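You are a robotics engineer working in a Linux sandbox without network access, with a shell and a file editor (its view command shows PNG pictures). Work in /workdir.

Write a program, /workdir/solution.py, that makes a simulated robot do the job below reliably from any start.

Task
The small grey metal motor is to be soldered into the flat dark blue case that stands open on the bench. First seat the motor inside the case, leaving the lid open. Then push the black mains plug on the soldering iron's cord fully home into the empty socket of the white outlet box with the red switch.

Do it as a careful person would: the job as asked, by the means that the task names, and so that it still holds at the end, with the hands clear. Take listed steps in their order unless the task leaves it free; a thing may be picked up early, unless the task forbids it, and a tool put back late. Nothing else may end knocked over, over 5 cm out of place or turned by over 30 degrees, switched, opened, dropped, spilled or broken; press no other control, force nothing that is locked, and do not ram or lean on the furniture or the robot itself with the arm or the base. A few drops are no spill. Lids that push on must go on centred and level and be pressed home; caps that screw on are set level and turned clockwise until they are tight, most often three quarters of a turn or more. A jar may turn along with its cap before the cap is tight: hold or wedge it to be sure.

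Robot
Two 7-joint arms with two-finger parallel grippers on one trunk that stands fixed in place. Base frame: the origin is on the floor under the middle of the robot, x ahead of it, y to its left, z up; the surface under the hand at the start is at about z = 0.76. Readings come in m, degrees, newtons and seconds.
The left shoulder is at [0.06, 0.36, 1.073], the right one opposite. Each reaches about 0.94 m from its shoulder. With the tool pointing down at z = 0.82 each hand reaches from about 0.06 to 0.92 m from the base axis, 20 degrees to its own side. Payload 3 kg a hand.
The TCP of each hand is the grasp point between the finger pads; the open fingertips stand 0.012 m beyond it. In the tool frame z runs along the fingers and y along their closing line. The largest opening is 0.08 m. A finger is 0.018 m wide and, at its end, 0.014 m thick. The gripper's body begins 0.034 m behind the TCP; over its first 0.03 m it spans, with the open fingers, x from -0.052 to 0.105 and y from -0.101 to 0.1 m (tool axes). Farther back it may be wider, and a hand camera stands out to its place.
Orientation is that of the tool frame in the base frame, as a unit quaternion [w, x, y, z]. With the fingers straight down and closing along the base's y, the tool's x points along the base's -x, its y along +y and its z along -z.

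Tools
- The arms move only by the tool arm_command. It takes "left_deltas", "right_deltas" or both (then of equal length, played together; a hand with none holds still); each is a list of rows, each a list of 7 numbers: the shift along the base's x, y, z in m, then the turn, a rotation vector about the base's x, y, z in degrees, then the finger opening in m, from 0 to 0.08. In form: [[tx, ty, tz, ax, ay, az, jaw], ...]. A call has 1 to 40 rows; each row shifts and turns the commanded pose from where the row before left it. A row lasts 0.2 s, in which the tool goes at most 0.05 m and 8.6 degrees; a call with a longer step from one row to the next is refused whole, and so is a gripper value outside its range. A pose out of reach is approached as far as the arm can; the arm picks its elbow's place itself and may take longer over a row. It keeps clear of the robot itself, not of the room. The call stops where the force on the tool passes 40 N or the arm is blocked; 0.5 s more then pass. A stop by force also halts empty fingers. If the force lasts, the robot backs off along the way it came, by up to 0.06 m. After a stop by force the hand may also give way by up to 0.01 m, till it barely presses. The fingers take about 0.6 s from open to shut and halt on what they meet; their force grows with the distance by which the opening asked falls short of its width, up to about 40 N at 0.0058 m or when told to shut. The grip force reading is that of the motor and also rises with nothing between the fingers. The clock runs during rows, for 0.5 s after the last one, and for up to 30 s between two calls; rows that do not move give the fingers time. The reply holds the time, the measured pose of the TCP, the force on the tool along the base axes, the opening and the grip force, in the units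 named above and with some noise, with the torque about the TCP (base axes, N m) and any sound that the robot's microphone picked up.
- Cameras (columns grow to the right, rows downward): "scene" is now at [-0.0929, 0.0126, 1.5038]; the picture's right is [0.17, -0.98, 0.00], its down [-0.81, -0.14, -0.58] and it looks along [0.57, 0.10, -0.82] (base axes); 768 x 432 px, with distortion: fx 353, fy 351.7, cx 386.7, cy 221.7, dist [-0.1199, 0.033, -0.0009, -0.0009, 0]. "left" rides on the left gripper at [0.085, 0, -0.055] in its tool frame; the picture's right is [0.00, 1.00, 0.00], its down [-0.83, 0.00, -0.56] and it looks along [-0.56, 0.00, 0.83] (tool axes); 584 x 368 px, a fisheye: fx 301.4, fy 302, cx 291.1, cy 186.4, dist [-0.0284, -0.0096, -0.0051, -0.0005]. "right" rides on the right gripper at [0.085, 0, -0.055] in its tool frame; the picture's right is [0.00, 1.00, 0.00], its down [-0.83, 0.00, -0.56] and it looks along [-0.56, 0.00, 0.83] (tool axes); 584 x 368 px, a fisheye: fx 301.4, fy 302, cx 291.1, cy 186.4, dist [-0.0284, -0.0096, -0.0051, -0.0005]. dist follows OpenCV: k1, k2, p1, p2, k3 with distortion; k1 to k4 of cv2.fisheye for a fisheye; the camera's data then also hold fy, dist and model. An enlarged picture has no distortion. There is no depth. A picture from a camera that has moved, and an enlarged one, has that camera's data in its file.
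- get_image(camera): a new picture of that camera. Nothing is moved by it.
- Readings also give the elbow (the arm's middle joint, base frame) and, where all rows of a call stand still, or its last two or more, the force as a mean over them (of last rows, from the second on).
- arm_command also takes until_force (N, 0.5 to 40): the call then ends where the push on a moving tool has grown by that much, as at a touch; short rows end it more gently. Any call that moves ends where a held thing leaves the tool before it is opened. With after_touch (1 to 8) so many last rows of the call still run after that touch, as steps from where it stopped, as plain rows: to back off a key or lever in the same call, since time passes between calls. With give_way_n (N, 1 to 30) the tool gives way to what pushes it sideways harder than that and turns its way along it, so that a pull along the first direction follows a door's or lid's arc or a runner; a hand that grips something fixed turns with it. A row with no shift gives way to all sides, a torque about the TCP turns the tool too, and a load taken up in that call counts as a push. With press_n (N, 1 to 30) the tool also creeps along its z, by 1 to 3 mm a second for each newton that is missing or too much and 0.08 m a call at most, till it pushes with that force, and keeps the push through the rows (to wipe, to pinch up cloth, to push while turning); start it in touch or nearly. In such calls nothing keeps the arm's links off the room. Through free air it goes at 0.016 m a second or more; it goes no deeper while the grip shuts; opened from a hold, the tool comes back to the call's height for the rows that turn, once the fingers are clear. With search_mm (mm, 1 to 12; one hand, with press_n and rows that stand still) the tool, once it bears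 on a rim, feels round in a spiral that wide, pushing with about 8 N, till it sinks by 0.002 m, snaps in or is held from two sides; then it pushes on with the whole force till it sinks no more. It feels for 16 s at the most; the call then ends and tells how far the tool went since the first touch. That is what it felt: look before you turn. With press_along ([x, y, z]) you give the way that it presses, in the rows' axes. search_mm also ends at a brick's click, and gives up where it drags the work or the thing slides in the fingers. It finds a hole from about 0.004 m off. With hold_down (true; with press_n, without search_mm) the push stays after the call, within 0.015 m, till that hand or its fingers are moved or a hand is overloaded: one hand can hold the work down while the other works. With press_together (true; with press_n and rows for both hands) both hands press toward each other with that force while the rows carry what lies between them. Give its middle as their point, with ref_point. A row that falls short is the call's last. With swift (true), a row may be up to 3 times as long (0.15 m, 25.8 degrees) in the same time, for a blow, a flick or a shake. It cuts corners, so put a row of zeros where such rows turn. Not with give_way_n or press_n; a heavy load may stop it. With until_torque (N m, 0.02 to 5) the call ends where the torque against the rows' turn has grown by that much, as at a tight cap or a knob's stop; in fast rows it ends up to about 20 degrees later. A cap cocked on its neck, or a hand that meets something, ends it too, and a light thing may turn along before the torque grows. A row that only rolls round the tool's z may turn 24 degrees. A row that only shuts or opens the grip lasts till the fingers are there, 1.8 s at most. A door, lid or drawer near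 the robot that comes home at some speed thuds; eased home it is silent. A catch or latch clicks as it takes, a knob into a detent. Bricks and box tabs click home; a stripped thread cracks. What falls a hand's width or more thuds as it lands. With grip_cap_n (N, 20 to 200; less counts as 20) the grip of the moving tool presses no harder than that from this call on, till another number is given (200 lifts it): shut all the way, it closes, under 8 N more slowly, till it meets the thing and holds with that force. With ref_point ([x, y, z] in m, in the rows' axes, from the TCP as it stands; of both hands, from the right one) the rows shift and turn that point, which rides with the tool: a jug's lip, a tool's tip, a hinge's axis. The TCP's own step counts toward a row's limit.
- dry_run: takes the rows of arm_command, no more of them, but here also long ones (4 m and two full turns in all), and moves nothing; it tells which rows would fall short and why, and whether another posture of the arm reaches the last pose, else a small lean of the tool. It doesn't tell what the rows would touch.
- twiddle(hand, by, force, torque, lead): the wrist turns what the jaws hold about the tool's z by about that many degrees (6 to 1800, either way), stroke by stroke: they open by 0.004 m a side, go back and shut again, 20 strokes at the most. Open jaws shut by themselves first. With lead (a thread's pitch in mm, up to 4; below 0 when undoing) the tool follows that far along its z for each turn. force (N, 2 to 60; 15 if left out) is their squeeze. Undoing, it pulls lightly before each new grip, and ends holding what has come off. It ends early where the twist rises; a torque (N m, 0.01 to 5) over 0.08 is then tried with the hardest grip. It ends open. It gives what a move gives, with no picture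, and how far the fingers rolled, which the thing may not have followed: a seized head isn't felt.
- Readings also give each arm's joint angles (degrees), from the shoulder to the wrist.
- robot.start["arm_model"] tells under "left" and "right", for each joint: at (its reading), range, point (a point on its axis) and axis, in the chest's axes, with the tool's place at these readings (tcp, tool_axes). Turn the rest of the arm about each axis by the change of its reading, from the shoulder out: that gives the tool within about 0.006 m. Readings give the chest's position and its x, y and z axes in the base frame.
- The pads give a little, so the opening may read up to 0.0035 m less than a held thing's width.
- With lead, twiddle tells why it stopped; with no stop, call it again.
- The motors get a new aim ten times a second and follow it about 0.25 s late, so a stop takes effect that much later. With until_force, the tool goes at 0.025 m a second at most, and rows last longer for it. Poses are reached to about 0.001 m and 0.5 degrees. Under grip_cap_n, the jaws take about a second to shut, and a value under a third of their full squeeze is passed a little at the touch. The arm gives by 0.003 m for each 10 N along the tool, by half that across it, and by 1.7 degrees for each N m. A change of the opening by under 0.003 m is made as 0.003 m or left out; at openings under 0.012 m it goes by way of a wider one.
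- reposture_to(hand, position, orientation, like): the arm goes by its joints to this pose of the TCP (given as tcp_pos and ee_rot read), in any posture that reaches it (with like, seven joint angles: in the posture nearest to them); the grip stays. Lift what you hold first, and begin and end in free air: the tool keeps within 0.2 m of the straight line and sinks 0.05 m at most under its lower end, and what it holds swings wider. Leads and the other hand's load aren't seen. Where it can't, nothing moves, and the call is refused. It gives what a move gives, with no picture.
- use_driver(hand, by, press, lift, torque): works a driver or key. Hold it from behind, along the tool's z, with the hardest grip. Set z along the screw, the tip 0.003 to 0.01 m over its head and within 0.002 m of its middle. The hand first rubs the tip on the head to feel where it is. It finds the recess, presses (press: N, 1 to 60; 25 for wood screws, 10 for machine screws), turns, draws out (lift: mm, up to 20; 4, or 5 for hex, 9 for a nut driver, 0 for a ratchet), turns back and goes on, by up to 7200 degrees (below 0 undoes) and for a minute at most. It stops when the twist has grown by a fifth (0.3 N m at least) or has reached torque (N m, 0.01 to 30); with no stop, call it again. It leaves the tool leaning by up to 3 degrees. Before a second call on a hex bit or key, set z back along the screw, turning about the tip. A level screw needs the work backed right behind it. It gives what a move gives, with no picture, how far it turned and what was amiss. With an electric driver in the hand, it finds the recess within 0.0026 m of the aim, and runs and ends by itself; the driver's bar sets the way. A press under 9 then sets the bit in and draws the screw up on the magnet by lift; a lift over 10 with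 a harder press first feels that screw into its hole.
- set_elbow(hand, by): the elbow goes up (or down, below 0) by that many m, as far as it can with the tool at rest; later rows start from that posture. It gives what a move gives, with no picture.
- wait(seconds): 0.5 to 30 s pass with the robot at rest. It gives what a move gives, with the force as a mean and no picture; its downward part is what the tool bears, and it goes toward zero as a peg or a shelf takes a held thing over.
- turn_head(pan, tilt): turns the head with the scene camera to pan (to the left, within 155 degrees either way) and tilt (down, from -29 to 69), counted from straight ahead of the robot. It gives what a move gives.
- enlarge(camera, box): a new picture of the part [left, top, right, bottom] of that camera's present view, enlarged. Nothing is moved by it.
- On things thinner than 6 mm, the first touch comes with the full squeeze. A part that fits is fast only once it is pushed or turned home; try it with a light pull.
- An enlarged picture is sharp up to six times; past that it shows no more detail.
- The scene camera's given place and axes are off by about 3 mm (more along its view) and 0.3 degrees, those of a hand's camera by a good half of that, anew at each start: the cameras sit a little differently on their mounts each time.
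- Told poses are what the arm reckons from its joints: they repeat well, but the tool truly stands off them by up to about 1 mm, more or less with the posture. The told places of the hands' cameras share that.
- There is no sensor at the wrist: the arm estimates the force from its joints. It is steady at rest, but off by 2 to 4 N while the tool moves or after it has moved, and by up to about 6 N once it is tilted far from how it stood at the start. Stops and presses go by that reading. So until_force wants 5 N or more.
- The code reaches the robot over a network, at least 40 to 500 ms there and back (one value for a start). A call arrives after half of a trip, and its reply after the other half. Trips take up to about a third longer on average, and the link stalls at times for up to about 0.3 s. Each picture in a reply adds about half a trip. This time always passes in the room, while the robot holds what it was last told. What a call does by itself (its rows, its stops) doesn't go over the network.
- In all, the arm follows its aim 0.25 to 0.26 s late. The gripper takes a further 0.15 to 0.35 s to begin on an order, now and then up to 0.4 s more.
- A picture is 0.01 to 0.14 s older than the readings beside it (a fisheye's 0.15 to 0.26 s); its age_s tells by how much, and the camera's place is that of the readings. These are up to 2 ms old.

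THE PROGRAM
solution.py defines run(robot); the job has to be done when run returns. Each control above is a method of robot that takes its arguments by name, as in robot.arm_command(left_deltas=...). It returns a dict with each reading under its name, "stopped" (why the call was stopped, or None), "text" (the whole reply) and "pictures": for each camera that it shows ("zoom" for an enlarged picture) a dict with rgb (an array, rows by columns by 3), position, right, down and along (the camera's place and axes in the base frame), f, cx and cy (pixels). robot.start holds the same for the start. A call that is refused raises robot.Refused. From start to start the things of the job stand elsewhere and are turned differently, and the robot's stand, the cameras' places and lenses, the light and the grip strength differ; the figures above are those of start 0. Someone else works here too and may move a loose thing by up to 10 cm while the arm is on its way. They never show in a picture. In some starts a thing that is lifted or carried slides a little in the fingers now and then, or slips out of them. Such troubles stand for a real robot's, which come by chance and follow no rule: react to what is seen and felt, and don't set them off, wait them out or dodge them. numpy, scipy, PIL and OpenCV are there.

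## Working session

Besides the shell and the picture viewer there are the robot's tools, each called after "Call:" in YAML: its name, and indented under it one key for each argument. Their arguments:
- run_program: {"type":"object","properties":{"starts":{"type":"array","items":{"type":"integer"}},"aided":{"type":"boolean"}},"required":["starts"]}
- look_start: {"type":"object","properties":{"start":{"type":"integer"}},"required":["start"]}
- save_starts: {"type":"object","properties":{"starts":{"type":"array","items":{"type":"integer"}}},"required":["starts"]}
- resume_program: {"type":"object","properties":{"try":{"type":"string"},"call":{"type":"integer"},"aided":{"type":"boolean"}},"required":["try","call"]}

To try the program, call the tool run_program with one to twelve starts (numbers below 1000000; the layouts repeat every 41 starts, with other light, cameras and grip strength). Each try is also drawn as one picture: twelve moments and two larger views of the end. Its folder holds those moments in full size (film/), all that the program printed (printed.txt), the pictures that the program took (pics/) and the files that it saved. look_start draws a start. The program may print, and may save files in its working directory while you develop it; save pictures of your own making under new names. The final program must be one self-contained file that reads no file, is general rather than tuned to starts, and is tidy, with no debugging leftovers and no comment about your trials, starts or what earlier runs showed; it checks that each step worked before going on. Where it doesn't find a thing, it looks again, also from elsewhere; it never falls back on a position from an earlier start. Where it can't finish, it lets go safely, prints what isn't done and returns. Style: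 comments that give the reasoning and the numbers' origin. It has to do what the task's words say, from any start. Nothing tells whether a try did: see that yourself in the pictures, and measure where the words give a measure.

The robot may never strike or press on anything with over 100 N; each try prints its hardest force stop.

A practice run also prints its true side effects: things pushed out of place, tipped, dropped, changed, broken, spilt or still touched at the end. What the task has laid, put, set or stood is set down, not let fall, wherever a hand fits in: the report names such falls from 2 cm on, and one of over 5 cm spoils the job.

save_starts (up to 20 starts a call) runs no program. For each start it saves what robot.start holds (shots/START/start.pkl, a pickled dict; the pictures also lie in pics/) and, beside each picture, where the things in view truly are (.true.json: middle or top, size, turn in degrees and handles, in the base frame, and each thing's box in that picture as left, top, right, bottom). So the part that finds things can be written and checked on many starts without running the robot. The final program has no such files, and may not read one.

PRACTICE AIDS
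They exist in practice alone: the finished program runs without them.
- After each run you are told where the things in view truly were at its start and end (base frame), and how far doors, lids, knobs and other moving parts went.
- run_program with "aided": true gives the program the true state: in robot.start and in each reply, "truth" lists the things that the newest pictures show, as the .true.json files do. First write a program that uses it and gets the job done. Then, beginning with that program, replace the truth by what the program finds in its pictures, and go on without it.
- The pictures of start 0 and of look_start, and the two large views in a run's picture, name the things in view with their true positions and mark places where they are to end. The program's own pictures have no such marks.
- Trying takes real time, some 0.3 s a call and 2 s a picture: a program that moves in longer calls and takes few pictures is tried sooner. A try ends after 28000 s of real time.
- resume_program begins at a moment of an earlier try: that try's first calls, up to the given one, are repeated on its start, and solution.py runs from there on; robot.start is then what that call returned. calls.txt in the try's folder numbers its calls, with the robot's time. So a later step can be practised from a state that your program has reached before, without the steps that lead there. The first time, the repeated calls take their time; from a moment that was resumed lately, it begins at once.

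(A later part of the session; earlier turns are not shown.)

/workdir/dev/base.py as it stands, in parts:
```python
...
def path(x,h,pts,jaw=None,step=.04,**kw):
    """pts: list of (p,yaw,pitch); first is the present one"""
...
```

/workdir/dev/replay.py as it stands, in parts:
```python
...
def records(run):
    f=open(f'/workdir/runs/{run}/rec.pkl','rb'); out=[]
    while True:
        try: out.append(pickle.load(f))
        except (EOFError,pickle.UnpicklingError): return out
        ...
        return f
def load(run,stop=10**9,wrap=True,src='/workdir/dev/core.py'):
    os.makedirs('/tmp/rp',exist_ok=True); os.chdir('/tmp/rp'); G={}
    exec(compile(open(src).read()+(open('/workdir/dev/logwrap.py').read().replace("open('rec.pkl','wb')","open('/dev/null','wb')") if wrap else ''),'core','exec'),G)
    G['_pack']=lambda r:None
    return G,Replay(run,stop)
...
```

```bash
cd /workdir && grep -E '^(#|!!|cpu|   )' runs/018_start1/log.txt | cut -c1-220
```

```text
# find_socket [6.4, 7.8, 0.0] yaw -0.6 0.2s
# best_fit case at [0.606, 0.088, 198.169] match 0.72 seen 1.872 n3 err [-0.8, -0.2] yaw 0.2 lid 96.2/95.0 1.8s
# best_fit plug at [0.695, 0.154, 0.79] match 0.66 seen 0.306 n3 err [-1.1, -2.0, -0.9] yaw 0.1 tilt -0,-1/1 1.6s
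# best_fit plug at [0.836, 0.307, 0.778] match 0.36 seen 0.420 n3 err [147.0, 157.3, -2.1] yaw -56.4 tilt 97,0/1 1.5s
# best_fit plug at [0.885, 0.223, 0.779] match 0.47 seen 0.320 n3 err [198.9, 67.4, -1.9] yaw 172.0 tilt -11,-90/1 1.6s
# best_fit plug at [0.73, 0.377, 0.786] match 0.34 seen 0.384 n3 err [29.4, 225.5, -2.1] yaw 136.6 tilt -13,41/1 1.5s
# best_fit motor at [0.332, 0.071, 0.769] match 0.90 seen 0.300 n3 err [-9.2, -0.9, -0.5] yaw -179.4 tilt 0/0 0.4s
# survey missing None socket [-3.3, -1.0, 0.0] yaw -0.0 | M [-9.2, -0.9, -0.5] yaw -179.4 tilt 0/0 | P [-1.1, -2.0, -0.9] yaw 0.1 tilt -0,-1/1 | clutter 5334 cord 3192 11.4s
# survey ended 11.6s
# choose none 0.0s
# choose left 0.66 0.04 [192. -10.] [198. -20.] 0.89 aside None 0.4s
#  check motor match 0.90 seen 0.104 shift 3.1 known-err [-9.2, -0.9, -0.5] yaw -179.4 tilt 0/0
# best_fit motor at [0.333, 0.07, 0.77] match 0.85 seen 0.404 n4 err [-8.2, -1.9, -0.4] yaw -179.6 tilt 0/0 0.1s
# choose none 0.0s
# choose left 0.54 0.04 [191. -10.] [198. -20.] 0.89 aside None 0.4s
#  check motor match 0.03 seen 0.090 shift 2.5 known-err [50.8, -57.9, -1.4] yaw -57.6 tilt 0/106
# confirm ['left', 'motor', 'case'] SETBACK the motor isn't where it was
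# seat_motor [] SETBACK the motor isn't where it was
# best_fit case at [0.606, 0.088, 198.198] match 0.71 seen 1.860 n3 err [-0.6, -0.3] yaw 0.2 lid 96.4/95.0 1.9s
# best_fit plug at [0.695, 0.154, 0.79] match 0.69 seen 0.280 n3 err [-1.0, -2.2, -0.8] yaw 0.1 tilt -1,-1/1 1.6s
# best_fit motor at [0.341, 0.069, 0.771] match 0.08 seen 0.304 n3 err [58.7, -58.4, -0.3] yaw -62.1 tilt -1/106 0.4s
# best_fit motor at [0.278, 0.131, 0.77] match 0.71 seen 0.290 n3 err [-1.0, 0.3, -1.4] yaw -0.9 tilt -1/106 0.4s
# survey missing None socket [-3.3, -1.0, 0.0] yaw -0.0 | M [-1.0, 0.3, -1.4] yaw -0.9 tilt -1/106 | P [-1.0, -2.2, -0.8] yaw 0.1 tilt -1,-1/1 | clutter 5407 cord 3370 6.0s
# survey ended 6.0s
# choose left 0.58 0.04 [248. -20.] [198. -20.] 0.89 aside None 0.6s
#  check motor match 0.94 seen 0.102 shift 3.4 known-err [-1.0, 0.3, -1.4] yaw -0.9 tilt -1/106
# best_fit motor at [0.28, 0.131, 0.77] match 0.77 seen 0.388 n4 err [0.4, 0.1, -1.3] yaw -0.5 tilt -0/106 0.1s
# choose left 0.47 0.04 [249. -20.] [198. -20.] 0.89 aside None 0.5s
#  check motor match 0.93 seen 0.088 shift 3.5 known-err [0.4, 0.1, -1.3] yaw -0.5 tilt -0/106
#  check case match 0.91 seen 0.066 shift 2.9 known-err [-0.6, -0.3] yaw 0.2 lid 96.4/95.0
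#  check case match 0.62 seen 0.630 shift 3.4 known-err [-0.6, -0.3] yaw 0.2 lid 96.4/95.0
#  check case match 0.56 seen 0.564 shift 4.6 known-err [-0.6, -0.3] yaw 0.2 lid 96.4/95.0
#  check case match 0.76 seen 0.330 shift 3.8 known-err [-0.6, -0.3] yaw 0.2 lid 96.4/95.0
# seat_motor ended 3.9s
# best_fit case at [0.606, 0.088, 198.216] match 0.71 seen 1.860 n3 err [-0.6, 0.0] yaw 0.2 lid 96.4/95.0 1.9s
# best_fit plug at [0.695, 0.154, 0.79] match 0.69 seen 0.278 n3 err [-1.1, -1.8, -0.9] yaw 0.0 tilt -0,-1/1 1.6s
# best_fit motor at [0.603, 0.089, 0.776] match 0.58 seen 0.308 n3 err [-2.1, 2.2, 2.9] yaw -4.3 tilt 8/105 0.4s
# survey missing None socket [-3.3, -1.0, 0.0] yaw -0.0 | M [-2.1, 2.2, 2.9] yaw -4.3 tilt 8/105 | P [-1.1, -1.8, -0.9] yaw 0.0 tilt -0,-1/1 | clutter 5526 cord 3319 4.7s
# survey ended 4.7s
# choose left 1.59 0.05 [ 10. -26.] [-0. 31.] 0.89 aside None 0.9s
#  check plug match 0.90 seen 0.146 shift 3.3 known-err [-1.1, -1.8, -0.9] yaw 0.0 tilt -0,-1/1
# best_fit plug at [0.694, 0.155, 0.789] match 0.75 seen 0.424 n4 err [-1.7, -0.6, -1.2] yaw 0.1 tilt -0,-1/1 0.1s
# choose left 1.51 0.05 [ 10. -26.] [-0. 31.] 0.89 aside None 0.9s
#  check plug match 0.70 seen 0.168 shift 2.5 known-err [-1.7, -0.6, -1.2] yaw 0.1 tilt -0,-1/1
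#  check case match 0.81 seen 0.252 shift 2.9 known-err [-0.6, 0.0] yaw 0.2 lid 96.4/95.0
#  check case match 0.00 seen 0.000 shift 0.0 known-err [-0.6, 0.0] yaw 0.2 lid 96.4/95.0
# plug_at_hand [-0.6, 1.2, -5.4] yaw 0.3 tilt 0,56/56 match 0.77 seen 0.278 0.7s
# held_plug tips [20.3, -1.6, 29.2] pitch -25.1 socket [0.1, 1.4, -1.3] yaw -0.1 0.7s
# plug_at_hand [-0.2, 1.9, -2.8] yaw 0.3 tilt 0,36/36 match 0.76 seen 0.210 0.7s
# held_plug tips [6.3, -1.8, 33.9] pitch -2.6 socket [0.3, 1.5, -1.2] yaw -0.1 0.8s
# plug_at_hand [-0.0, 1.5, -3.4] yaw -0.2 tilt 1,13/13 match 0.91 seen 0.166 0.7s
# held_plug tips [-9.9, -1.6, 33.6] pitch 21.4 socket [0.3, 1.4, -1.5] yaw -0.1 0.7s
# plug_at_hand [-0.3, 2.2, -3.2] yaw 0.4 tilt 0,0/0 match 0.95 seen 0.142 0.7s
# held_plug tips [-18.8, -1.7, 30.0] pitch 34.7 socket [0.1, 1.7, -1.5] yaw -0.1 0.7s
   enter 0.0 0.0078
   push [-2.5  0.7  3.3] [-0.02 -0.16  0.07]
   push [-4.5 -0.1  6.6] [ 0.17 -0.09  0.18]
   push [ 0.9 -1.4  8.3] [ 0.13 -0.07  0.24]
   push [-0.7 -0.1 13.8] [0.11 0.03 0.21]
   push [-3.7  2.3 20. ] [0.16 0.11 0.24]
   push [-1.9  1.3 20.1] [0.2  0.23 0.32]
   pushed 1.0
# plug_in ended 5.3s
# best_fit case at [0.606, 0.088, 198.144] match 0.67 seen 1.860 n3 err [-0.9, -0.3] yaw 0.1 lid 96.6/95.0 1.9s
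# best_fit plug at [0.883, 0.039, 0.812] match 0.73 seen 0.386 n3 err [-1.8, -1.2, -1.3] yaw 0.2 tilt 0,0/0 1.5s
# best_fit motor at [0.603, 0.089, 0.776] match 0.54 seen 0.306 n3 err [-1.7, 2.1, 2.8] yaw -4.1 tilt 7/105 0.4s
# survey missing None socket [0.1, 1.7, -1.5] yaw -0.1 | M [-1.7, 2.1, 2.8] yaw -4.1 tilt 7/105 | P [-1.8, -1.2, -1.3] yaw 0.2 tilt 0,0/0 | clutter 5492 cord 2415 4.8s
# survey ended 4.8s
cpu 41
```

Call:
run_program:
  starts: [0,2,3,4,5,6,7,9]
  aided: true

```text
start 0: the program ran to its end; ended at 186 s after 139 calls; force stops 0; side effects: none; picture: runs/019_start0/film.png
truly, at the start (base frame, m): small motor middle [0.346, -0.038, 0.77], turned 52.0 degrees; flat bit case middle [0.641, 0.039, 0.768], turned -93.0 degrees; soldering iron plug middle [0.57, 0.124, 0.781], turned 40.0 degrees; socket middle [0.885, 0.04, 0.79], turned -90.0 degrees; blue bottle cap middle [0.75, -0.295, 0.871], turned -90.0 degrees; steel parts dish middle [0.67, -0.18, 0.77], turned -90.0 degrees; white solvent dish middle [0.59, -0.29, 0.777], turned -90.0 degrees; large screwdriver middle [0.71, 0.335, 0.771], turned -15.0 degrees; soldering iron cord middle [0.589, 0.292, 0.765]; bit case lid middle [0.643, 0.083, 0.816], turned to 95.0 degrees (shut 0.0, open 95.0); nipper handle middle [0.715, 0.34, 0.778], turned to 29.8 degrees (shut 0.0, open 30.0); small screwdriver middle [0.733, 0.292, 0.767], turned -18.0 degrees; alcohol bottle middle [0.75, -0.295, 0.818], turned -90.0 degrees; wire nippers middle [0.708, 0.387, 0.767], turned 5.0 degrees; spliced stiff wire middle [0.772, -0.194, 0.763], turned -82.0 degrees; red test probe middle [0.77, 0.368, 0.77], turned -137.0 degrees
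truly, at the end (base frame, m): small motor middle [0.645, 0.031, 0.774], turned -94.0 degrees; flat bit case middle [0.641, 0.039, 0.768], turned -93.0 degrees; soldering iron plug middle [0.885, 0.04, 0.804], turned 90.0 degrees; socket middle [0.885, 0.04, 0.79], turned -90.0 degrees; blue bottle cap middle [0.75, -0.295, 0.871], turned -90.0 degrees; bit case lid middle [0.643, 0.083, 0.816], turned to 95.0 degrees (shut 0.0, open 95.0); steel parts dish middle [0.67, -0.18, 0.77], turned -90.0 degrees; large screwdriver middle [0.71, 0.335, 0.771], turned -15.0 degrees; soldering iron cord middle [0.689, 0.292, 0.77]; white solvent dish middle [0.59, -0.29, 0.777], turned -90.0 degrees; nipper handle middle [0.715, 0.34, 0.778], turned to 29.8 degrees (shut 0.0, open 30.0); alcohol bottle middle [0.75, -0.295, 0.818], turned -90.0 degrees; small screwdriver middle [0.733, 0.292, 0.767], turned -18.0 degrees; wire nippers middle [0.708, 0.387, 0.767], turned 5.0 degrees; spliced stiff wire middle [0.772, -0.194, 0.763], turned -82.0 degrees; red test probe middle [0.77, 0.368, 0.77], turned -137.0 degrees
truly, parts that move: bit case lid turns from 0 (shut) to 95 (open) degrees: 95 at the start, 95 to 95 on the way, 95 at the end; nipper handle turns from 0 (shut) to 30 (open) degrees: 29.8 at the start, 29.8 to 29.8 on the way, 29.8 at the end; iron temperature wheel turns from -125 (shut) to 125 (open) degrees: 25 at the start, 25 to 25 on the way, 25 at the end; bench outlet switch turns from -12 (shut) to 12 (open) degrees: -12 at the start, -12 to -12 on the way, -12 at the end; stand solder reel turns from -720 (shut) to 720 (open) degrees: 0 at the start, 0 to 0 on the way, 0 at the end; salvage drawer slides from 0 (shut) to 105 (open) mm: 0 at the start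, 0 to 0 on the way, 0 at the end
Setback: the motor isn't where it was
pushed 0.804 True; Done.

start 2: the program ran to its end; ended at 143 s after 109 calls; force stops 0; side effects: none; picture: runs/019_start2/film.png
truly, at the start (base frame, m): small motor middle [0.378, 0.122, 0.77], turned -92.0 degrees; flat bit case middle [0.601, -0.035, 0.768], turned -5.0 degrees; soldering iron plug middle [0.752, 0.159, 0.781], turned 14.0 degrees; socket middle [0.885, 0.04, 0.79], turned -90.0 degrees; blue bottle cap middle [0.75, -0.295, 0.871], turned -90.0 degrees; soldering iron cord middle [0.612, 0.29, 0.765]; large screwdriver middle [0.71, 0.335, 0.771], turned -15.0 degrees; bit case lid middle [0.557, -0.031, 0.816], turned to 95.0 degrees (shut 0.0, open 95.0); steel parts dish middle [0.67, -0.18, 0.77], turned -90.0 degrees; alcohol bottle middle [0.75, -0.295, 0.818], turned -90.0 degrees; spliced stiff wire middle [0.772, -0.194, 0.763], turned -82.0 degrees; white solvent dish middle [0.59, -0.29, 0.777], turned -90.0 degrees; nipper handle middle [0.715, 0.34, 0.778], turned to 29.8 degrees (shut 0.0, open 30.0); small screwdriver middle [0.733, 0.292, 0.767], turned -18.0 degrees; wire nippers middle [0.708, 0.387, 0.767], turned 5.0 degrees; test lamp middle [0.84, -0.145, 0.784], turned -85.0 degrees
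truly, at the end (base frame, m): small motor middle [0.608, -0.032, 0.775], turned 176.0 degrees; flat bit case middle [0.601, -0.035, 0.768], turned -5.0 degrees; soldering iron plug middle [0.885, 0.04, 0.804], turned -90.0 degrees; socket middle [0.885, 0.04, 0.79], turned -90.0 degrees; blue bottle cap middle [0.75, -0.295, 0.871], turned -90.0 degrees; bit case lid middle [0.557, -0.031, 0.816], turned to 95.0 degrees (shut 0.0, open 95.0); soldering iron cord middle [0.62, 0.272, 0.769]; steel parts dish middle [0.67, -0.18, 0.77], turned -90.0 degrees; large screwdriver middle [0.71, 0.335, 0.771], turned -15.0 degrees; white solvent dish middle [0.59, -0.29, 0.777], turned -90.0 degrees; nipper handle middle [0.715, 0.34, 0.778], turned to 29.8 degrees (shut 0.0, open 30.0); alcohol bottle middle [0.75, -0.295, 0.818], turned -90.0 degrees; small screwdriver middle [0.733, 0.292, 0.767], turned -18.0 degrees; spliced stiff wire middle [0.772, -0.194, 0.763], turned -82.0 degrees; wire nippers middle [0.708, 0.387, 0.767], turned 5.0 degrees; red test probe middle [0.77, 0.368, 0.77], turned -137.0 degrees
truly, parts that move: bit case lid turns from 0 (shut) to 95 (open) degrees: 95 at the start, 95 to 95 on the way, 95 at the end; nipper handle turns from 0 (shut) to 30 (open) degrees: 29.8 at the start, 29.8 to 29.8 on the way, 29.8 at the end; bench outlet switch turns from -12 (shut) to 12 (open) degrees: -12 at the start, -12 to -12 on the way, -12 at the end; stand solder reel turns from -720 (shut) to 720 (open) degrees: 0 at the start, 0 to 0 on the way, 0 at the end; salvage drawer slides from 0 (shut) to 105 (open) mm: 0 at the start, 0 to 0 on the way, 0 at the end; sleeves drawer slides from 0 (shut) to 105 (open) mm: 0 at the start, 0 to 0 on the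 way, 0 at the end
pushed 0.804 True; Done.

start 3: the program ran to its end; ended at 142 s after 108 calls; force stops 0; side effects: none; picture: runs/019_start3/film.png
truly, at the start (base frame, m): small motor middle [0.41, -0.085, 0.77], turned 134.0 degrees; flat bit case middle [0.543, 0.12, 0.768], turned -107.0 degrees; soldering iron plug middle [0.68, 0.006, 0.781], turned -123.0 degrees; socket middle [0.885, 0.04, 0.79], turned -90.0 degrees; blue bottle cap middle [0.75, -0.295, 0.871], turned -90.0 degrees; bit case lid middle [0.556, 0.162, 0.816], turned to 95.0 degrees (shut 0.0, open 95.0); white solvent dish middle [0.59, -0.29, 0.777], turned -90.0 degrees; large screwdriver middle [0.71, 0.335, 0.771], turned -15.0 degrees; soldering iron cord middle [0.594, 0.283, 0.765]; steel parts dish middle [0.67, -0.18, 0.77], turned -90.0 degrees; nipper handle middle [0.715, 0.34, 0.778], turned to 29.8 degrees (shut 0.0, open 30.0); wire nippers middle [0.708, 0.387, 0.767], turned 5.0 degrees; alcohol bottle middle [0.75, -0.295, 0.818], turned -90.0 degrees; small screwdriver middle [0.733, 0.292, 0.767], turned -18.0 degrees; red test probe middle [0.77, 0.368, 0.77], turned -137.0 degrees; black test probe middle [0.759, 0.439, 0.766], turned 10.0 degrees
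truly, at the end (base frame, m): small motor middle [0.544, 0.122, 0.775], turned 74.0 degrees; flat bit case middle [0.543, 0.12, 0.768], turned -107.0 degrees; soldering iron plug middle [0.885, 0.04, 0.804], turned -90.0 degrees; socket middle [0.885, 0.04, 0.79], turned -90.0 degrees; bit case lid middle [0.556, 0.162, 0.816], turned to 95.0 degrees (shut 0.0, open 95.0); blue bottle cap middle [0.75, -0.295, 0.871], turned -90.0 degrees; soldering iron cord middle [0.625, 0.288, 0.767]; steel parts dish middle [0.67, -0.18, 0.77], turned -90.0 degrees; large screwdriver middle [0.71, 0.335, 0.771], turned -15.0 degrees; white solvent dish middle [0.59, -0.29, 0.777], turned -90.0 degrees; nipper handle middle [0.715, 0.34, 0.778], turned to 29.8 degrees (shut 0.0, open 30.0); alcohol bottle middle [0.75, -0.295, 0.818], turned -90.0 degrees; small screwdriver middle [0.733, 0.292, 0.767], turned -18.0 degrees; spliced stiff wire middle [0.772, -0.194, 0.763], turned -82.0 degrees; wire nippers middle [0.708, 0.387, 0.767], turned 5.0 degrees; red test probe middle [0.77, 0.368, 0.77], turned -137.0 degrees
truly, parts that move: bit case lid turns from 0 (shut) to 95 (open) degrees: 95 at the start, 95 to 95 on the way, 95 at the end; nipper handle turns from 0 (shut) to 30 (open) degrees: 29.8 at the start, 29.8 to 29.8 on the way, 29.8 at the end; iron temperature wheel turns from -125 (shut) to 125 (open) degrees: 25 at the start, 25 to 25 on the way, 25 at the end; tweezer leaf turns from 0 (shut) to 3 (open) degrees: 3.2 at the start, 3.2 to 3.2 on the way, 3.2 at the end; bench outlet switch turns from -12 (shut) to 12 (open) degrees: -12 at the start, -12 to -12 on the way, -12 at the end; stand solder reel turns from -720 (shut) to 720 (open) degrees: 0 at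 the start, 0 to 0 on the way, 0 at the end; cells drawer slides from 0 (shut) to 105 (open) mm: 0 at the start, 0 to 0 on the way, 0 at the end; salvage drawer slides from 0 (shut) to 105 (open) mm: 0 at the start, 0 to 0 on the way, 0 at the end
pushed 0.804 True; Done.

start 4: the program ran to its end; ended at 368 s after 295 calls; force stops 0; side effects: none; picture: runs/019_start4/film.png
truly, at the start (base frame, m): small motor middle [0.727, 0.226, 0.77], turned 87.0 degrees; flat bit case middle [0.669, -0.038, 0.768], turned -46.0 degrees; soldering iron plug middle [0.714, 0.081, 0.781], turned -106.0 degrees; socket middle [0.885, 0.04, 0.79], turned -90.0 degrees; blue bottle cap middle [0.75, -0.295, 0.871], turned -90.0 degrees; soldering iron cord middle [0.599, 0.287, 0.764]; large screwdriver middle [0.71, 0.335, 0.771], turned -15.0 degrees; bit case lid middle [0.639, -0.007, 0.816], turned to 95.0 degrees (shut 0.0, open 95.0); white solvent dish middle [0.59, -0.29, 0.777], turned -90.0 degrees; steel parts dish middle [0.67, -0.18, 0.77], turned -90.0 degrees; alcohol bottle middle [0.75, -0.295, 0.818], turned -90.0 degrees; nipper handle middle [0.715, 0.34, 0.778], turned to 29.8 degrees (shut 0.0, open 30.0); small screwdriver middle [0.733, 0.292, 0.767], turned -18.0 degrees; wire nippers middle [0.708, 0.387, 0.767], turned 5.0 degrees; spliced stiff wire middle [0.772, -0.194, 0.763], turned -82.0 degrees; red test probe middle [0.77, 0.368, 0.77], turned -137.0 degrees
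truly, at the end (base frame, m): small motor middle [0.678, -0.039, 0.775], turned -45.0 degrees; flat bit case middle [0.669, -0.038, 0.768], turned -46.0 degrees; soldering iron plug middle [0.885, 0.04, 0.804], turned -90.0 degrees; socket middle [0.885, 0.04, 0.79], turned -90.0 degrees; blue bottle cap middle [0.75, -0.295, 0.871], turned -90.0 degrees; bit case lid middle [0.638, -0.006, 0.816], turned to 95.0 degrees (shut 0.0, open 95.0); soldering iron cord middle [0.653, 0.276, 0.767]; steel parts dish middle [0.67, -0.18, 0.77], turned -90.0 degrees; large screwdriver middle [0.71, 0.335, 0.771], turned -15.0 degrees; white solvent dish middle [0.59, -0.29, 0.777], turned -90.0 degrees; nipper handle middle [0.716, 0.34, 0.778], turned to 29.8 degrees (shut 0.0, open 30.0); alcohol bottle middle [0.75, -0.295, 0.818], turned -90.0 degrees; small screwdriver middle [0.733, 0.292, 0.767], turned -18.0 degrees; wire nippers middle [0.708, 0.387, 0.767], turned 5.0 degrees; spliced stiff wire middle [0.772, -0.194, 0.763], turned -82.0 degrees; red test probe middle [0.77, 0.368, 0.77], turned -138.0 degrees
truly, parts that move: bit case lid turns from 0 (shut) to 95 (open) degrees: 95 at the start, 75.3 to 95 on the way, 95 at the end; nipper handle turns from 0 (shut) to 30 (open) degrees: 29.8 at the start, 29.8 to 29.8 on the way, 29.8 at the end; iron temperature wheel turns from -125 (shut) to 125 (open) degrees: 25 at the start, 25 to 25 on the way, 25 at the end; tweezer leaf turns from 0 (shut) to 3 (open) degrees: 3.2 at the start, 3.2 to 3.2 on the way, 3.2 at the end; bench outlet switch turns from -12 (shut) to 12 (open) degrees: -12 at the start, -12 to -12 on the way, -12 at the end; stand solder reel turns from -720 (shut) to 720 (open) degrees: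 0 at the start, 0 to 0 on the way, 0 at the end; salvage drawer slides from 0 (shut) to 105 (open) mm: 0 at the start, 0 to 0 on the way, 0 at the end; sleeves drawer slides from 0 (shut) to 105 (open) mm: 0 at the start, 0 to 0 on the way, 0 at the end
Setback: stopped in row 6 (left hand): the held thing left the tool; the commanded pose is now the measured one
pushed 0.822 False; pushed 0.804 True; Done.

start 5: the program ran to its end; ended at 169 s after 131 calls; force stops 0; side effects: none; picture: runs/019_start5/film.png
truly, at the start (base frame, m): small motor middle [0.563, 0.2, 0.771], turned -81.0 degrees; flat bit case middle [0.598, 0.115, 0.768], turned 99.0 degrees; soldering iron plug middle [0.705, -0.01, 0.781], turned 1.0 degrees; socket middle [0.885, 0.04, 0.79], turned -90.0 degrees; large screwdriver middle [0.71, 0.335, 0.771], turned -15.0 degrees; soldering iron cord middle [0.596, 0.257, 0.765]; nipper handle middle [0.715, 0.34, 0.778], turned to 29.8 degrees (shut 0.0, open 30.0); wire nippers middle [0.708, 0.387, 0.767], turned 5.0 degrees; blue bottle cap middle [0.75, -0.295, 0.871], turned -90.0 degrees; small screwdriver middle [0.733, 0.292, 0.767], turned -18.0 degrees; red test probe middle [0.77, 0.369, 0.77], turned -137.0 degrees; black test probe middle [0.759, 0.439, 0.766], turned 10.0 degrees; red meter plug middle [0.78, 0.492, 0.793], turned -87.0 degrees; steel parts dish middle [0.67, -0.18, 0.77], turned -90.0 degrees; black meter lead middle [0.673, 0.531, 0.763]; black meter plug middle [0.78, 0.51, 0.793], turned -87.0 degrees
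truly, at the end (base frame, m): small motor middle [0.595, 0.109, 0.774], turned -80.0 degrees; flat bit case middle [0.598, 0.115, 0.768], turned 99.0 degrees; soldering iron plug middle [0.885, 0.04, 0.804], turned -90.0 degrees; socket middle [0.885, 0.04, 0.79], turned -90.0 degrees; blue bottle cap middle [0.75, -0.295, 0.871], turned -90.0 degrees; soldering iron cord middle [0.623, 0.274, 0.768]; steel parts dish middle [0.67, -0.18, 0.77], turned -90.0 degrees; bit case lid middle [0.605, 0.072, 0.816], turned to 95.0 degrees (shut 0.0, open 95.0); large screwdriver middle [0.71, 0.335, 0.771], turned -15.0 degrees; white solvent dish middle [0.59, -0.29, 0.777], turned -90.0 degrees; nipper handle middle [0.715, 0.34, 0.778], turned to 29.8 degrees (shut 0.0, open 30.0); alcohol bottle middle [0.75, -0.295, 0.818], turned -90.0 degrees; small screwdriver middle [0.733, 0.292, 0.767], turned -18.0 degrees; spliced stiff wire middle [0.772, -0.194, 0.763], turned -82.0 degrees; wire nippers middle [0.708, 0.387, 0.767], turned 5.0 degrees; red test probe middle [0.77, 0.369, 0.77], turned -137.0 degrees
truly, parts that move: nipper handle turns from 0 (shut) to 30 (open) degrees: 29.8 at the start, 29.8 to 29.8 on the way, 29.8 at the end; bit case lid turns from 0 (shut) to 95 (open) degrees: 95 at the start, 95 to 95 on the way, 95 at the end; iron temperature wheel turns from -125 (shut) to 125 (open) degrees: 25 at the start, 25 to 25 on the way, 25 at the end; bench outlet switch turns from -12 (shut) to 12 (open) degrees: -12 at the start, -12 to -12 on the way, -12 at the end; tweezer leaf turns from 0 (shut) to 3 (open) degrees: 3.2 at the start, 3.2 to 3.2 on the way, 3.2 at the end; stand solder reel turns from -720 (shut) to 720 (open) degrees: 0 at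 the start, 0 to 0 on the way, 0 at the end; cells drawer slides from 0 (shut) to 105 (open) mm: 0 at the start, 0 to 0 on the way, 0 at the end; salvage drawer slides from 0 (shut) to 105 (open) mm: 0 at the start, 0 to 0 on the way, 0 at the end
pushed 0.804 True; Done.

start 6: the program ran to its end; ended at 207 s after 180 calls; force stops 0; side effects: none; picture: runs/019_start6/film.png
truly, at the start (base frame, m): small motor middle [0.418, 0.036, 0.77], turned -72.0 degrees; flat bit case middle [0.67, -0.024, 0.768], turned 55.0 degrees; soldering iron plug middle [0.748, -0.127, 0.781], turned -121.0 degrees; socket middle [0.885, -0.01, 0.79], turned -90.0 degrees; bit case lid middle [0.645, -0.06, 0.816], turned to 95.0 degrees (shut 0.0, open 95.0); white solvent dish middle [0.59, -0.34, 0.777], turned -90.0 degrees; steel parts dish middle [0.67, -0.23, 0.77], turned -90.0 degrees; blue bottle cap middle [0.75, -0.345, 0.871], turned -90.0 degrees; soldering iron cord middle [0.605, 0.21, 0.765]; large screwdriver middle [0.71, 0.285, 0.771], turned -15.0 degrees; alcohol bottle middle [0.75, -0.345, 0.818], turned -90.0 degrees; spliced stiff wire middle [0.772, -0.244, 0.763], turned -82.0 degrees; nipper handle middle [0.715, 0.29, 0.778], turned to 29.8 degrees (shut 0.0, open 30.0); small screwdriver middle [0.733, 0.242, 0.767], turned -18.0 degrees; wire nippers middle [0.708, 0.337, 0.767], turned 5.0 degrees; test lamp middle [0.84, -0.195, 0.784], turned -85.0 degrees
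truly, at the end (base frame, m): small motor middle [0.668, -0.026, 0.774], turned -125.0 degrees; flat bit case middle [0.67, -0.024, 0.768], turned 55.0 degrees; soldering iron plug middle [0.885, -0.01, 0.804], turned -90.0 degrees; socket middle [0.885, -0.01, 0.79], turned -90.0 degrees; blue bottle cap middle [0.75, -0.345, 0.871], turned -90.0 degrees; bit case lid middle [0.645, -0.06, 0.816], turned to 95.0 degrees (shut 0.0, open 95.0); soldering iron cord middle [0.622, 0.235, 0.767]; steel parts dish middle [0.67, -0.23, 0.77], turned -90.0 degrees; large screwdriver middle [0.71, 0.285, 0.771], turned -15.0 degrees; white solvent dish middle [0.59, -0.34, 0.777], turned -90.0 degrees; nipper handle middle [0.715, 0.29, 0.778], turned to 29.8 degrees (shut 0.0, open 30.0); alcohol bottle middle [0.75, -0.345, 0.818], turned -90.0 degrees; small screwdriver middle [0.733, 0.242, 0.767], turned -18.0 degrees; wire nippers middle [0.708, 0.337, 0.767], turned 5.0 degrees; spliced stiff wire middle [0.772, -0.244, 0.763], turned -82.0 degrees; red test probe middle [0.77, 0.319, 0.77], turned -137.0 degrees
truly, parts that move: bit case lid turns from 0 (shut) to 95 (open) degrees: 95 at the start, 95 to 95 on the way, 95 at the end; nipper handle turns from 0 (shut) to 30 (open) degrees: 29.8 at the start, 29.8 to 29.8 on the way, 29.8 at the end; iron temperature wheel turns from -125 (shut) to 125 (open) degrees: 25 at the start, 25 to 25 on the way, 25 at the end; bench outlet switch turns from -12 (shut) to 12 (open) degrees: -12 at the start, -12 to -12 on the way, -12 at the end; tweezer leaf turns from 0 (shut) to 3 (open) degrees: 3.2 at the start, 3.2 to 3.2 on the way, 3.2 at the end; cells drawer slides from 0 (shut) to 105 (open) mm: 0 at the start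, 0 to 0 on the way, 0 at the end; capacitors drawer slides from 0 (shut) to 105 (open) mm: 0 at the start, 0 to 0 on the way, 0 at the end; salvage drawer slides from 0 (shut) to 105 (open) mm: 0 at the start, 0 to 0 on the way, 0 at the end
Setback: the motor isn't where it was
pushed 0.804 True; Done.

start 7: the program ran to its end; ended at 239 s after 200 calls; force stops 0; side effects: none; picture: runs/019_start7/film.png
truly, at the start (base frame, m): small motor middle [0.604, 0.238, 0.77], turned 55.0 degrees; flat bit case middle [0.545, 0.111, 0.768], turned 116.0 degrees; soldering iron plug middle [0.549, -0.003, 0.781], turned 171.0 degrees; socket middle [0.885, 0.04, 0.79], turned -90.0 degrees; bit case lid middle [0.564, 0.071, 0.816], turned to 95.0 degrees (shut 0.0, open 95.0); steel parts dish middle [0.67, -0.18, 0.77], turned -90.0 degrees; white solvent dish middle [0.59, -0.29, 0.777], turned -90.0 degrees; blue bottle cap middle [0.75, -0.295, 0.871], turned -90.0 degrees; large screwdriver middle [0.71, 0.335, 0.771], turned -15.0 degrees; soldering iron cord middle [0.575, 0.278, 0.765]; alcohol bottle middle [0.75, -0.295, 0.818], turned -90.0 degrees; spliced stiff wire middle [0.772, -0.194, 0.763], turned -82.0 degrees; wire nippers middle [0.708, 0.387, 0.767], turned 5.0 degrees; nipper handle middle [0.715, 0.34, 0.778], turned to 29.8 degrees (shut 0.0, open 30.0); test lamp middle [0.84, -0.145, 0.784], turned -85.0 degrees; black meter lead middle [0.673, 0.531, 0.763]
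truly, at the end (base frame, m): small motor middle [0.544, 0.112, 0.775], turned 24.0 degrees; flat bit case middle [0.545, 0.111, 0.768], turned 116.0 degrees; soldering iron plug middle [0.885, 0.04, 0.804], turned -90.0 degrees; socket middle [0.885, 0.04, 0.79], turned -90.0 degrees; blue bottle cap middle [0.75, -0.295, 0.871], turned -90.0 degrees; soldering iron cord middle [0.623, 0.288, 0.768]; steel parts dish middle [0.67, -0.18, 0.77], turned -90.0 degrees; large screwdriver middle [0.71, 0.335, 0.771], turned -15.0 degrees; bit case lid middle [0.564, 0.071, 0.816], turned to 95.0 degrees (shut 0.0, open 95.0); white solvent dish middle [0.59, -0.29, 0.777], turned -90.0 degrees; nipper handle middle [0.716, 0.34, 0.778], turned to 29.8 degrees (shut 0.0, open 30.0); alcohol bottle middle [0.75, -0.295, 0.818], turned -90.0 degrees; small screwdriver middle [0.733, 0.292, 0.767], turned -18.0 degrees; wire nippers middle [0.708, 0.387, 0.767], turned 5.0 degrees; spliced stiff wire middle [0.772, -0.194, 0.763], turned -82.0 degrees; red test probe middle [0.77, 0.368, 0.77], turned -138.0 degrees
truly, parts that move: bit case lid turns from 0 (shut) to 95 (open) degrees: 95 at the start, 95 to 95 on the way, 95 at the end; nipper handle turns from 0 (shut) to 30 (open) degrees: 29.8 at the start, 29.8 to 29.8 on the way, 29.8 at the end; iron temperature wheel turns from -125 (shut) to 125 (open) degrees: 25 at the start, 25 to 25 on the way, 25 at the end; bench outlet switch turns from -12 (shut) to 12 (open) degrees: -12 at the start, -12 to -12 on the way, -12 at the end; tweezer leaf turns from 0 (shut) to 3 (open) degrees: 3.2 at the start, 3.2 to 3.2 on the way, 3.2 at the end; stand solder reel turns from -720 (shut) to 720 (open) degrees: 0 at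 the start, 0 to 0 on the way, 0 at the end; cells drawer slides from 0 (shut) to 105 (open) mm: 0 at the start, 0 to 0 on the way, 0 at the end; salvage drawer slides from 0 (shut) to 105 (open) mm: 0 at the start, 0 to 0 on the way, 0 at the end
Setback: stopped in row 6 (left hand): the held thing left the tool; the commanded pose is now the measured one
pushed 0.804 True; Done.

start 9: the program ran to its end; ended at 612 s after 1745 calls; force stops 0; side effects: none; picture: runs/019_start9/film.png
truly, at the start (base frame, m): small motor middle [0.292, 0.055, 0.77], turned -71.0 degrees; flat bit case middle [0.71, 0.073, 0.768], turned 12.0 degrees; soldering iron plug middle [0.66, -0.068, 0.781], turned -89.0 degrees; socket middle [0.885, 0.04, 0.79], turned -90.0 degrees; blue bottle cap middle [0.75, -0.295, 0.871], turned -90.0 degrees; steel parts dish middle [0.67, -0.18, 0.77], turned -90.0 degrees; soldering iron cord middle [0.566, 0.253, 0.765]; alcohol bottle middle [0.75, -0.295, 0.818], turned -90.0 degrees; white solvent dish middle [0.59, -0.29, 0.777], turned -90.0 degrees; large screwdriver middle [0.71, 0.335, 0.771], turned -15.0 degrees; spliced stiff wire middle [0.772, -0.194, 0.763], turned -82.0 degrees; bit case lid middle [0.667, 0.063, 0.816], turned to 95.0 degrees (shut 0.0, open 95.0); nipper handle middle [0.715, 0.34, 0.778], turned to 29.8 degrees (shut 0.0, open 30.0); small screwdriver middle [0.733, 0.292, 0.767], turned -18.0 degrees; test lamp middle [0.84, -0.145, 0.784], turned -85.0 degrees; wire nippers middle [0.708, 0.387, 0.767], turned 5.0 degrees
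truly, at the end (base frame, m): small motor middle [0.726, 0.046, 0.775], turned -167.0 degrees; flat bit case middle [0.71, 0.073, 0.768], turned 12.0 degrees; soldering iron plug middle [0.608, -0.043, 0.781], turned -48.0 degrees; socket middle [0.885, 0.04, 0.79], turned -90.0 degrees; bit case lid middle [0.667, 0.063, 0.816], turned to 95.0 degrees (shut 0.0, open 95.0); steel parts dish middle [0.67, -0.18, 0.77], turned -90.0 degrees; spliced stiff wire middle [0.772, -0.194, 0.763], turned -82.0 degrees; white solvent dish middle [0.59, -0.29, 0.777], turned -90.0 degrees; test lamp middle [0.84, -0.145, 0.784], turned -85.0 degrees; blue bottle cap middle [0.75, -0.295, 0.871], turned -90.0 degrees; soldering iron cord middle [0.526, 0.205, 0.765]; bench outlet switch middle [0.886, -0.026, 0.796], turned to -12.0 degrees (shut -12.0, open 12.0); alcohol bottle middle [0.75, -0.295, 0.818], turned -90.0 degrees; small screwdriver middle [0.733, 0.292, 0.767], turned -18.0 degrees; iron temperature wheel middle [0.627, 0.574, 0.779], turned to 25.0 degrees (shut -125.0, open 125.0); nipper handle middle [0.716, 0.34, 0.778], turned to 29.8 degrees (shut 0.0, open 30.0)
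truly, parts that move: bit case lid turns from 0 (shut) to 95 (open) degrees: 95 at the start, 95 to 95 on the way, 95 at the end; nipper handle turns from 0 (shut) to 30 (open) degrees: 29.8 at the start, 29.8 to 29.8 on the way, 29.8 at the end; bench outlet switch turns from -12 (shut) to 12 (open) degrees: -12 at the start, -12 to -12 on the way, -12 at the end; iron temperature wheel turns from -125 (shut) to 125 (open) degrees: 25 at the start, 25 to 25 on the way, 25 at the end; cells drawer slides from 0 (shut) to 105 (open) mm: 0 at the start, 0 to 0 on the way, 0 at the end
Setback: the hand fell short of its goal
Setback: the hand fell short of its goal
Setback: the hand fell short of its goal
Setback: the hand fell short of its goal
Setback: the hand fell short of its goal
Setback: the hand fell short of its goal
Setback: the hand fell short of its goal
Setback: the hand fell short of its goal
Setback: the hand fell short of its goal
Setback: the hand fell short of its goal
Setback: the hand fell short of its goal
Setback: the hand fell short of its goal
Setback: the hand fell short of its goal
Not done: the plug isn't home in the socket
```

```bash
cd /workdir && grep -nE '^(#|!!|cpu|   )' runs/019_start9/log.txt | grep -vE 'check|best_fit|survey ended' | cut -c1-200 | head -50; grep -c dry_run runs/019_start9/calls.txt
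```

```text
3:# find_socket [8.6, -1.8, 0.0] yaw -0.0 0.2s
9:# survey missing None socket [0.2, -3.5, 0.0] yaw -0.1 | M [1.2, -0.4, 0.4] yaw 0.7 tilt 1/0 | P [0.6, -2.4, 0.0] yaw 0.1 tilt -1,1/0 | clutter 5347 cord 2837 8.1s
11:# choose left 1.26 0.04 [110. -10.] [ 13. -10.] 0.89 aside None 0.8s
16:# choose left 1.17 0.04 [109. -10.] [ 13. -10.] 0.89 aside None 0.7s
33:# seat_motor ended 4.1s
41:# survey missing None socket [0.2, -3.5, 0.0] yaw -0.1 | M [0.8, -2.7, 0.6] yaw 1.1 tilt -5/153 | P [0.5, -2.7, -0.1] yaw 0.0 tilt -1,0/0 | clutter 5313 cord 2501 6.8s
43:# choose none 2.6s
44:# choose right 0.34 0.056 [ 1. 45.] [ 1. 45.] 0.91 aside (np.float64(1.030759454603924), 45) 0.3s
49:# choose none 2.4s
50:# choose right 0.31 0.056 [ 1. 45.] [ 1. 45.] 0.91 aside (np.float64(1.184114741534529), 45) 0.3s
59:!! 147 arm_command ['right hand out of reach, approached as far as the arm can: row 13 (row 13: joint 6 at its end (1 is at the shoulder); short by 0.012 m and 0.0 degrees']
61:!! 148 arm_command ['right hand out of reach, approached as far as the arm can: row 2 (row 2: joint 6 at its end (1 is at the shoulder); short by 0.004 m and 0.0 degrees)']
62:# set_down ['right'] SETBACK the hand fell short of its goal
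63:# plug_in [] SETBACK the hand fell short of its goal
66:!! 150 arm_command ['right hand out of reach, approached as far as the arm can: row 10 (row 10: joint 6 at its end (1 is at the shoulder); short by 0.004 m and 0.0 degrees']
68:!! 151 arm_command ['right hand out of reach, approached as far as the arm can: row 2 (row 2: joint 6 at its end (1 is at the shoulder); short by 0.005 m and 0.0 degrees)']
69:# set_down ['right'] SETBACK the hand fell short of its goal
73:!! 154 arm_command ['right hand out of reach, approached as far as the arm can: row 1 (row 1: joint 6 at its end (1 is at the shoulder); short by 0.005 m and 0.0 degrees)']
74:# set_down ['right'] SETBACK the hand fell short of its goal
78:!! 157 arm_command ['right hand out of reach, approached as far as the arm can: row 1 (row 1: joint 6 at its end (1 is at the shoulder); short by 0.006 m and 0.0 degrees)']
79:# set_down ['right'] SETBACK the hand fell short of its goal
83:!! 160 arm_command ['right hand out of reach, approached as far as the arm can: row 2 (row 2: joint 6 at its end (1 is at the shoulder); short by 0.005 m and 0.0 degrees)']
84:# set_down ['right'] SETBACK the hand fell short of its goal
88:!! 163 arm_command ['right hand out of reach, approached as far as the arm can: row 3 (row 3: joint 6 at its end (1 is at the shoulder); short by 0.005 m and 0.0 degrees)']
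89:# set_down ['right'] SETBACK the hand fell short of its goal
93:!! 166 arm_command ['right hand out of reach, approached as far as the arm can: row 4 (row 4: joint 6 at its end (1 is at the shoulder); short by 0.005 m and 0.0 degrees)']
94:# set_down ['right'] SETBACK the hand fell short of its goal
98:!! 169 arm_command ['right hand out of reach, approached as far as the arm can: row 4 (row 4: joint 6 at its end (1 is at the shoulder); short by 0.005 m and 0.0 degrees)']
99:# set_down ['right'] SETBACK the hand fell short of its goal
103:!! 172 arm_command ['right hand out of reach, approached as far as the arm can: row 5 (row 5: joint 6 at its end (1 is at the shoulder); short by 0.004 m and 0.0 degrees)']
104:# set_down ['right'] SETBACK the hand fell short of its goal
108:!! 175 arm_command ['right hand out of reach, approached as far as the arm can: row 6 (row 6: joint 6 at its end (1 is at the shoulder); short by 0.006 m and 0.0 degrees)']
109:# set_down ['right'] SETBACK the hand fell short of its goal
113:!! 178 arm_command ['right hand out of reach, approached as far as the arm can: row 6 (row 6: joint 6 at its end (1 is at the shoulder); short by 0.004 m and 0.0 degrees)']
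114:# set_down ['right'] SETBACK the hand fell short of its goal
118:!! 181 arm_command ['right hand out of reach, approached as far as the arm can: row 6 (row 6: joint 6 at its end (1 is at the shoulder); short by 0.004 m and 0.0 degrees)']
119:# set_down ['right'] SETBACK the hand fell short of its goal
123:!! 184 arm_command ['right hand out of reach, approached as far as the arm can: row 6 (row 6: joint 6 at its end (1 is at the shoulder); short by 0.003 m and 0.0 degrees)']
124:# set_down ['right'] SETBACK the hand fell short of its goal
128:!! 187 arm_command ['right hand out of reach, approached as far as the arm can: row 9 (row 9: joint 6 at its end (1 is at the shoulder); short by 0.006 m and 0.0 degrees)', "stopped in row 9 (righ
131:# set_down ended 0.5s
137:# survey missing None socket [0.2, -3.5, 0.0] yaw -0.1 | M [0.9, -2.7, 0.5] yaw 1.0 tilt -5/153 | P [0.2, -1.2, 0.3] yaw -0.3 tilt 1,1/2 | clutter 5034 cord 2565 5.5s
139:# choose none 4.4s
140:# choose right 0.10 0.056 [-0.  0.] [-0.  0.] 0.91 aside (np.float64(-0.33129974792979056), 0) 0.4s
145:# choose none 4.9s
146:# choose right 0.02 0.056 [-0.  0.] [-0.  0.] 0.91 aside (np.float64(-0.30976592883104104), 0) 0.5s
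158:# set_down ended 0.6s
159:# plug_in ended 11.2s
165:# survey missing None socket [0.2, -3.5, 0.0] yaw -0.1 | M [1.0, -2.7, 0.6] yaw 0.9 tilt -5/153 | P [-0.1, -1.9, 0.0] yaw 0.1 tilt 0,2/2 | clutter 5158 cord 2739 6.0s
167:# choose none 6.4s
1472
```

View /workdir/runs/019_start9/film.png

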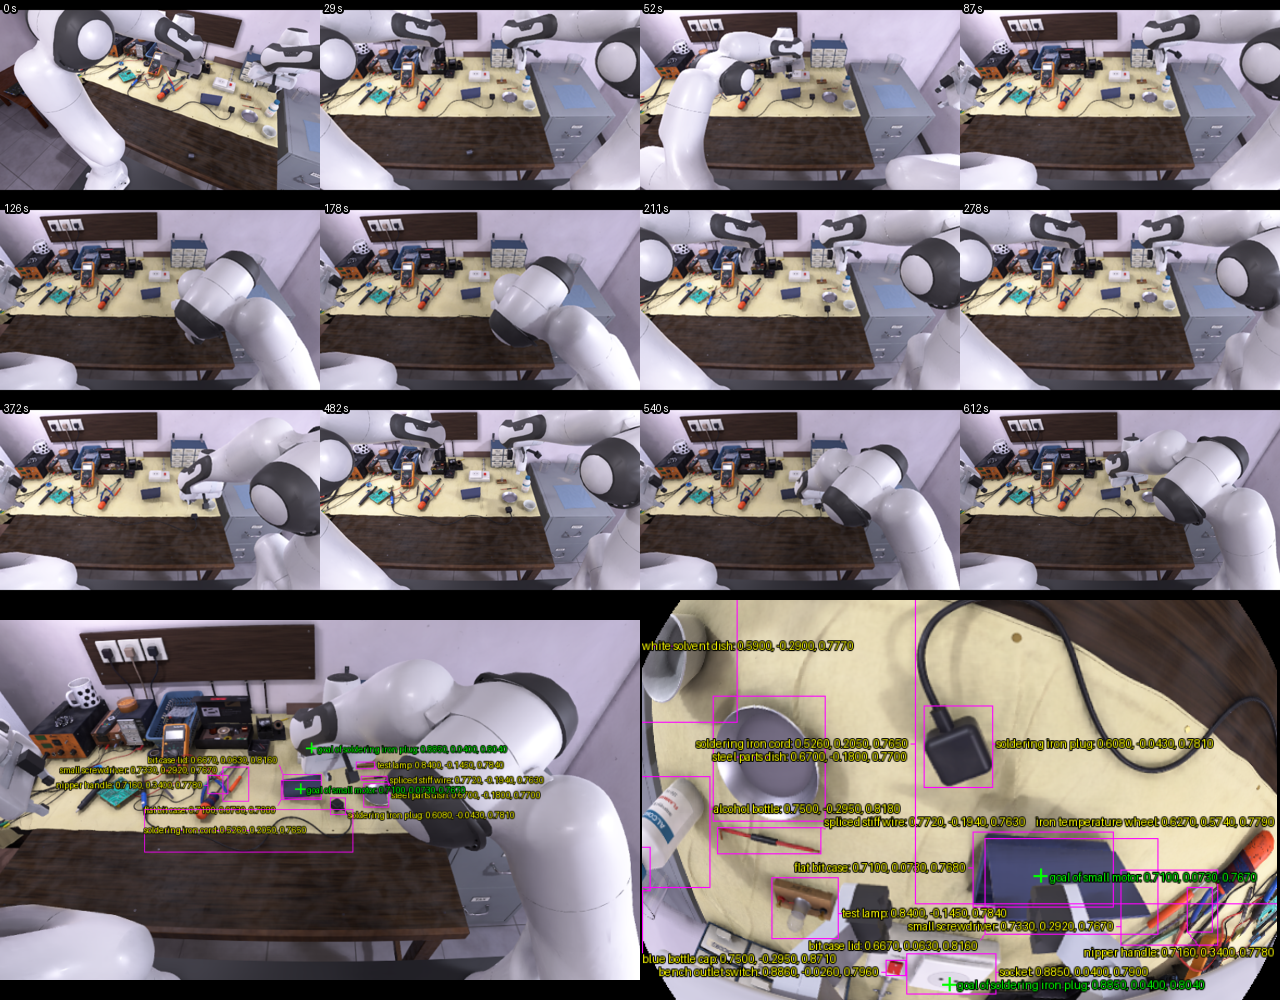

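```bash
cd /workdir && cat > dev/dry.py <<'EOF'
import sys,re; sys.path.insert(0,'/workdir/dev')
from replay import *
from collections import Counter
R=records(sys.argv[1]); C=Counter(); first={}
for i,(c,k,r) in enumerate(R):
    if c=='dry_run' and i<int(sys.argv[2]):
        t=r['text']; key=(list(k)[0][:5],re.sub(r'[\d.]+','N',t)[:150]); C[key]+=1; first.setdefault(key,(i,len(list(k.values())[0]),t[:500]))
for k,n in C.most_common(6): print(n,k[0],first[k])
EOF
python3 dev/dry.py 019_start9 140; grep -E "plan|held" runs/017_start9/log.txt | cut -c1-150
```

```text
32 left_ (71, 26, 'left hand would fall short: row 4, 5, 6, 7, 8, 9, 10, 11, 12, 13, 14 (row 4: the arm would meet the other arm; short by 0.016 m and 4.0 degrees; another posture of the arm reaches the last pose)')
20 left_ (66, 24, 'left hand would fall short: row 4, 5, 6, 7, 8, 9, 10, 11, 12 (row 4: the arm would meet the other arm; short by 0.016 m and 4.0 degrees; another posture of the arm reaches the last pose)')
6 left_ (1, 5, 'every row is in reach')
6 left_ (86, 24, 'left hand would fall short: row 4, 5, 6, 7, 10, 11, 12 (row 4: the arm would meet the other arm; short by 0.016 m and 4.0 degrees; another posture of the arm reaches the last pose)')
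5 right (3, 5, 'every row is in reach')
4 left_ (116, 27, 'left hand would fall short: row 5, 6, 7, 8, 9, 10, 11, 12, 13, 14, 15, 16, 17 (row 5: the arm would meet the other arm; short by 0.023 m and 4.0 degrees; another posture of the arm reaches the last pose)')
plan 312 1s left 1.17 0.04 [-71. -10.] [ 12. -10.] 0.89
plan 312 1s left 1.05 0.04 [-71. -10.] [ 12. -10.] 0.89
plan 84 1s left 0.94 0.05 [ 1. 32.] [ 0. 32.] 0.89
plan 84 1s left 0.82 0.05 [ 1. 32.] [ 0. 32.] 0.89
held [0.825, 0.041, 0.834] -90.0 0 hand [ 0.817  0.041  0.847  0.125 32.048 -0.394]
```

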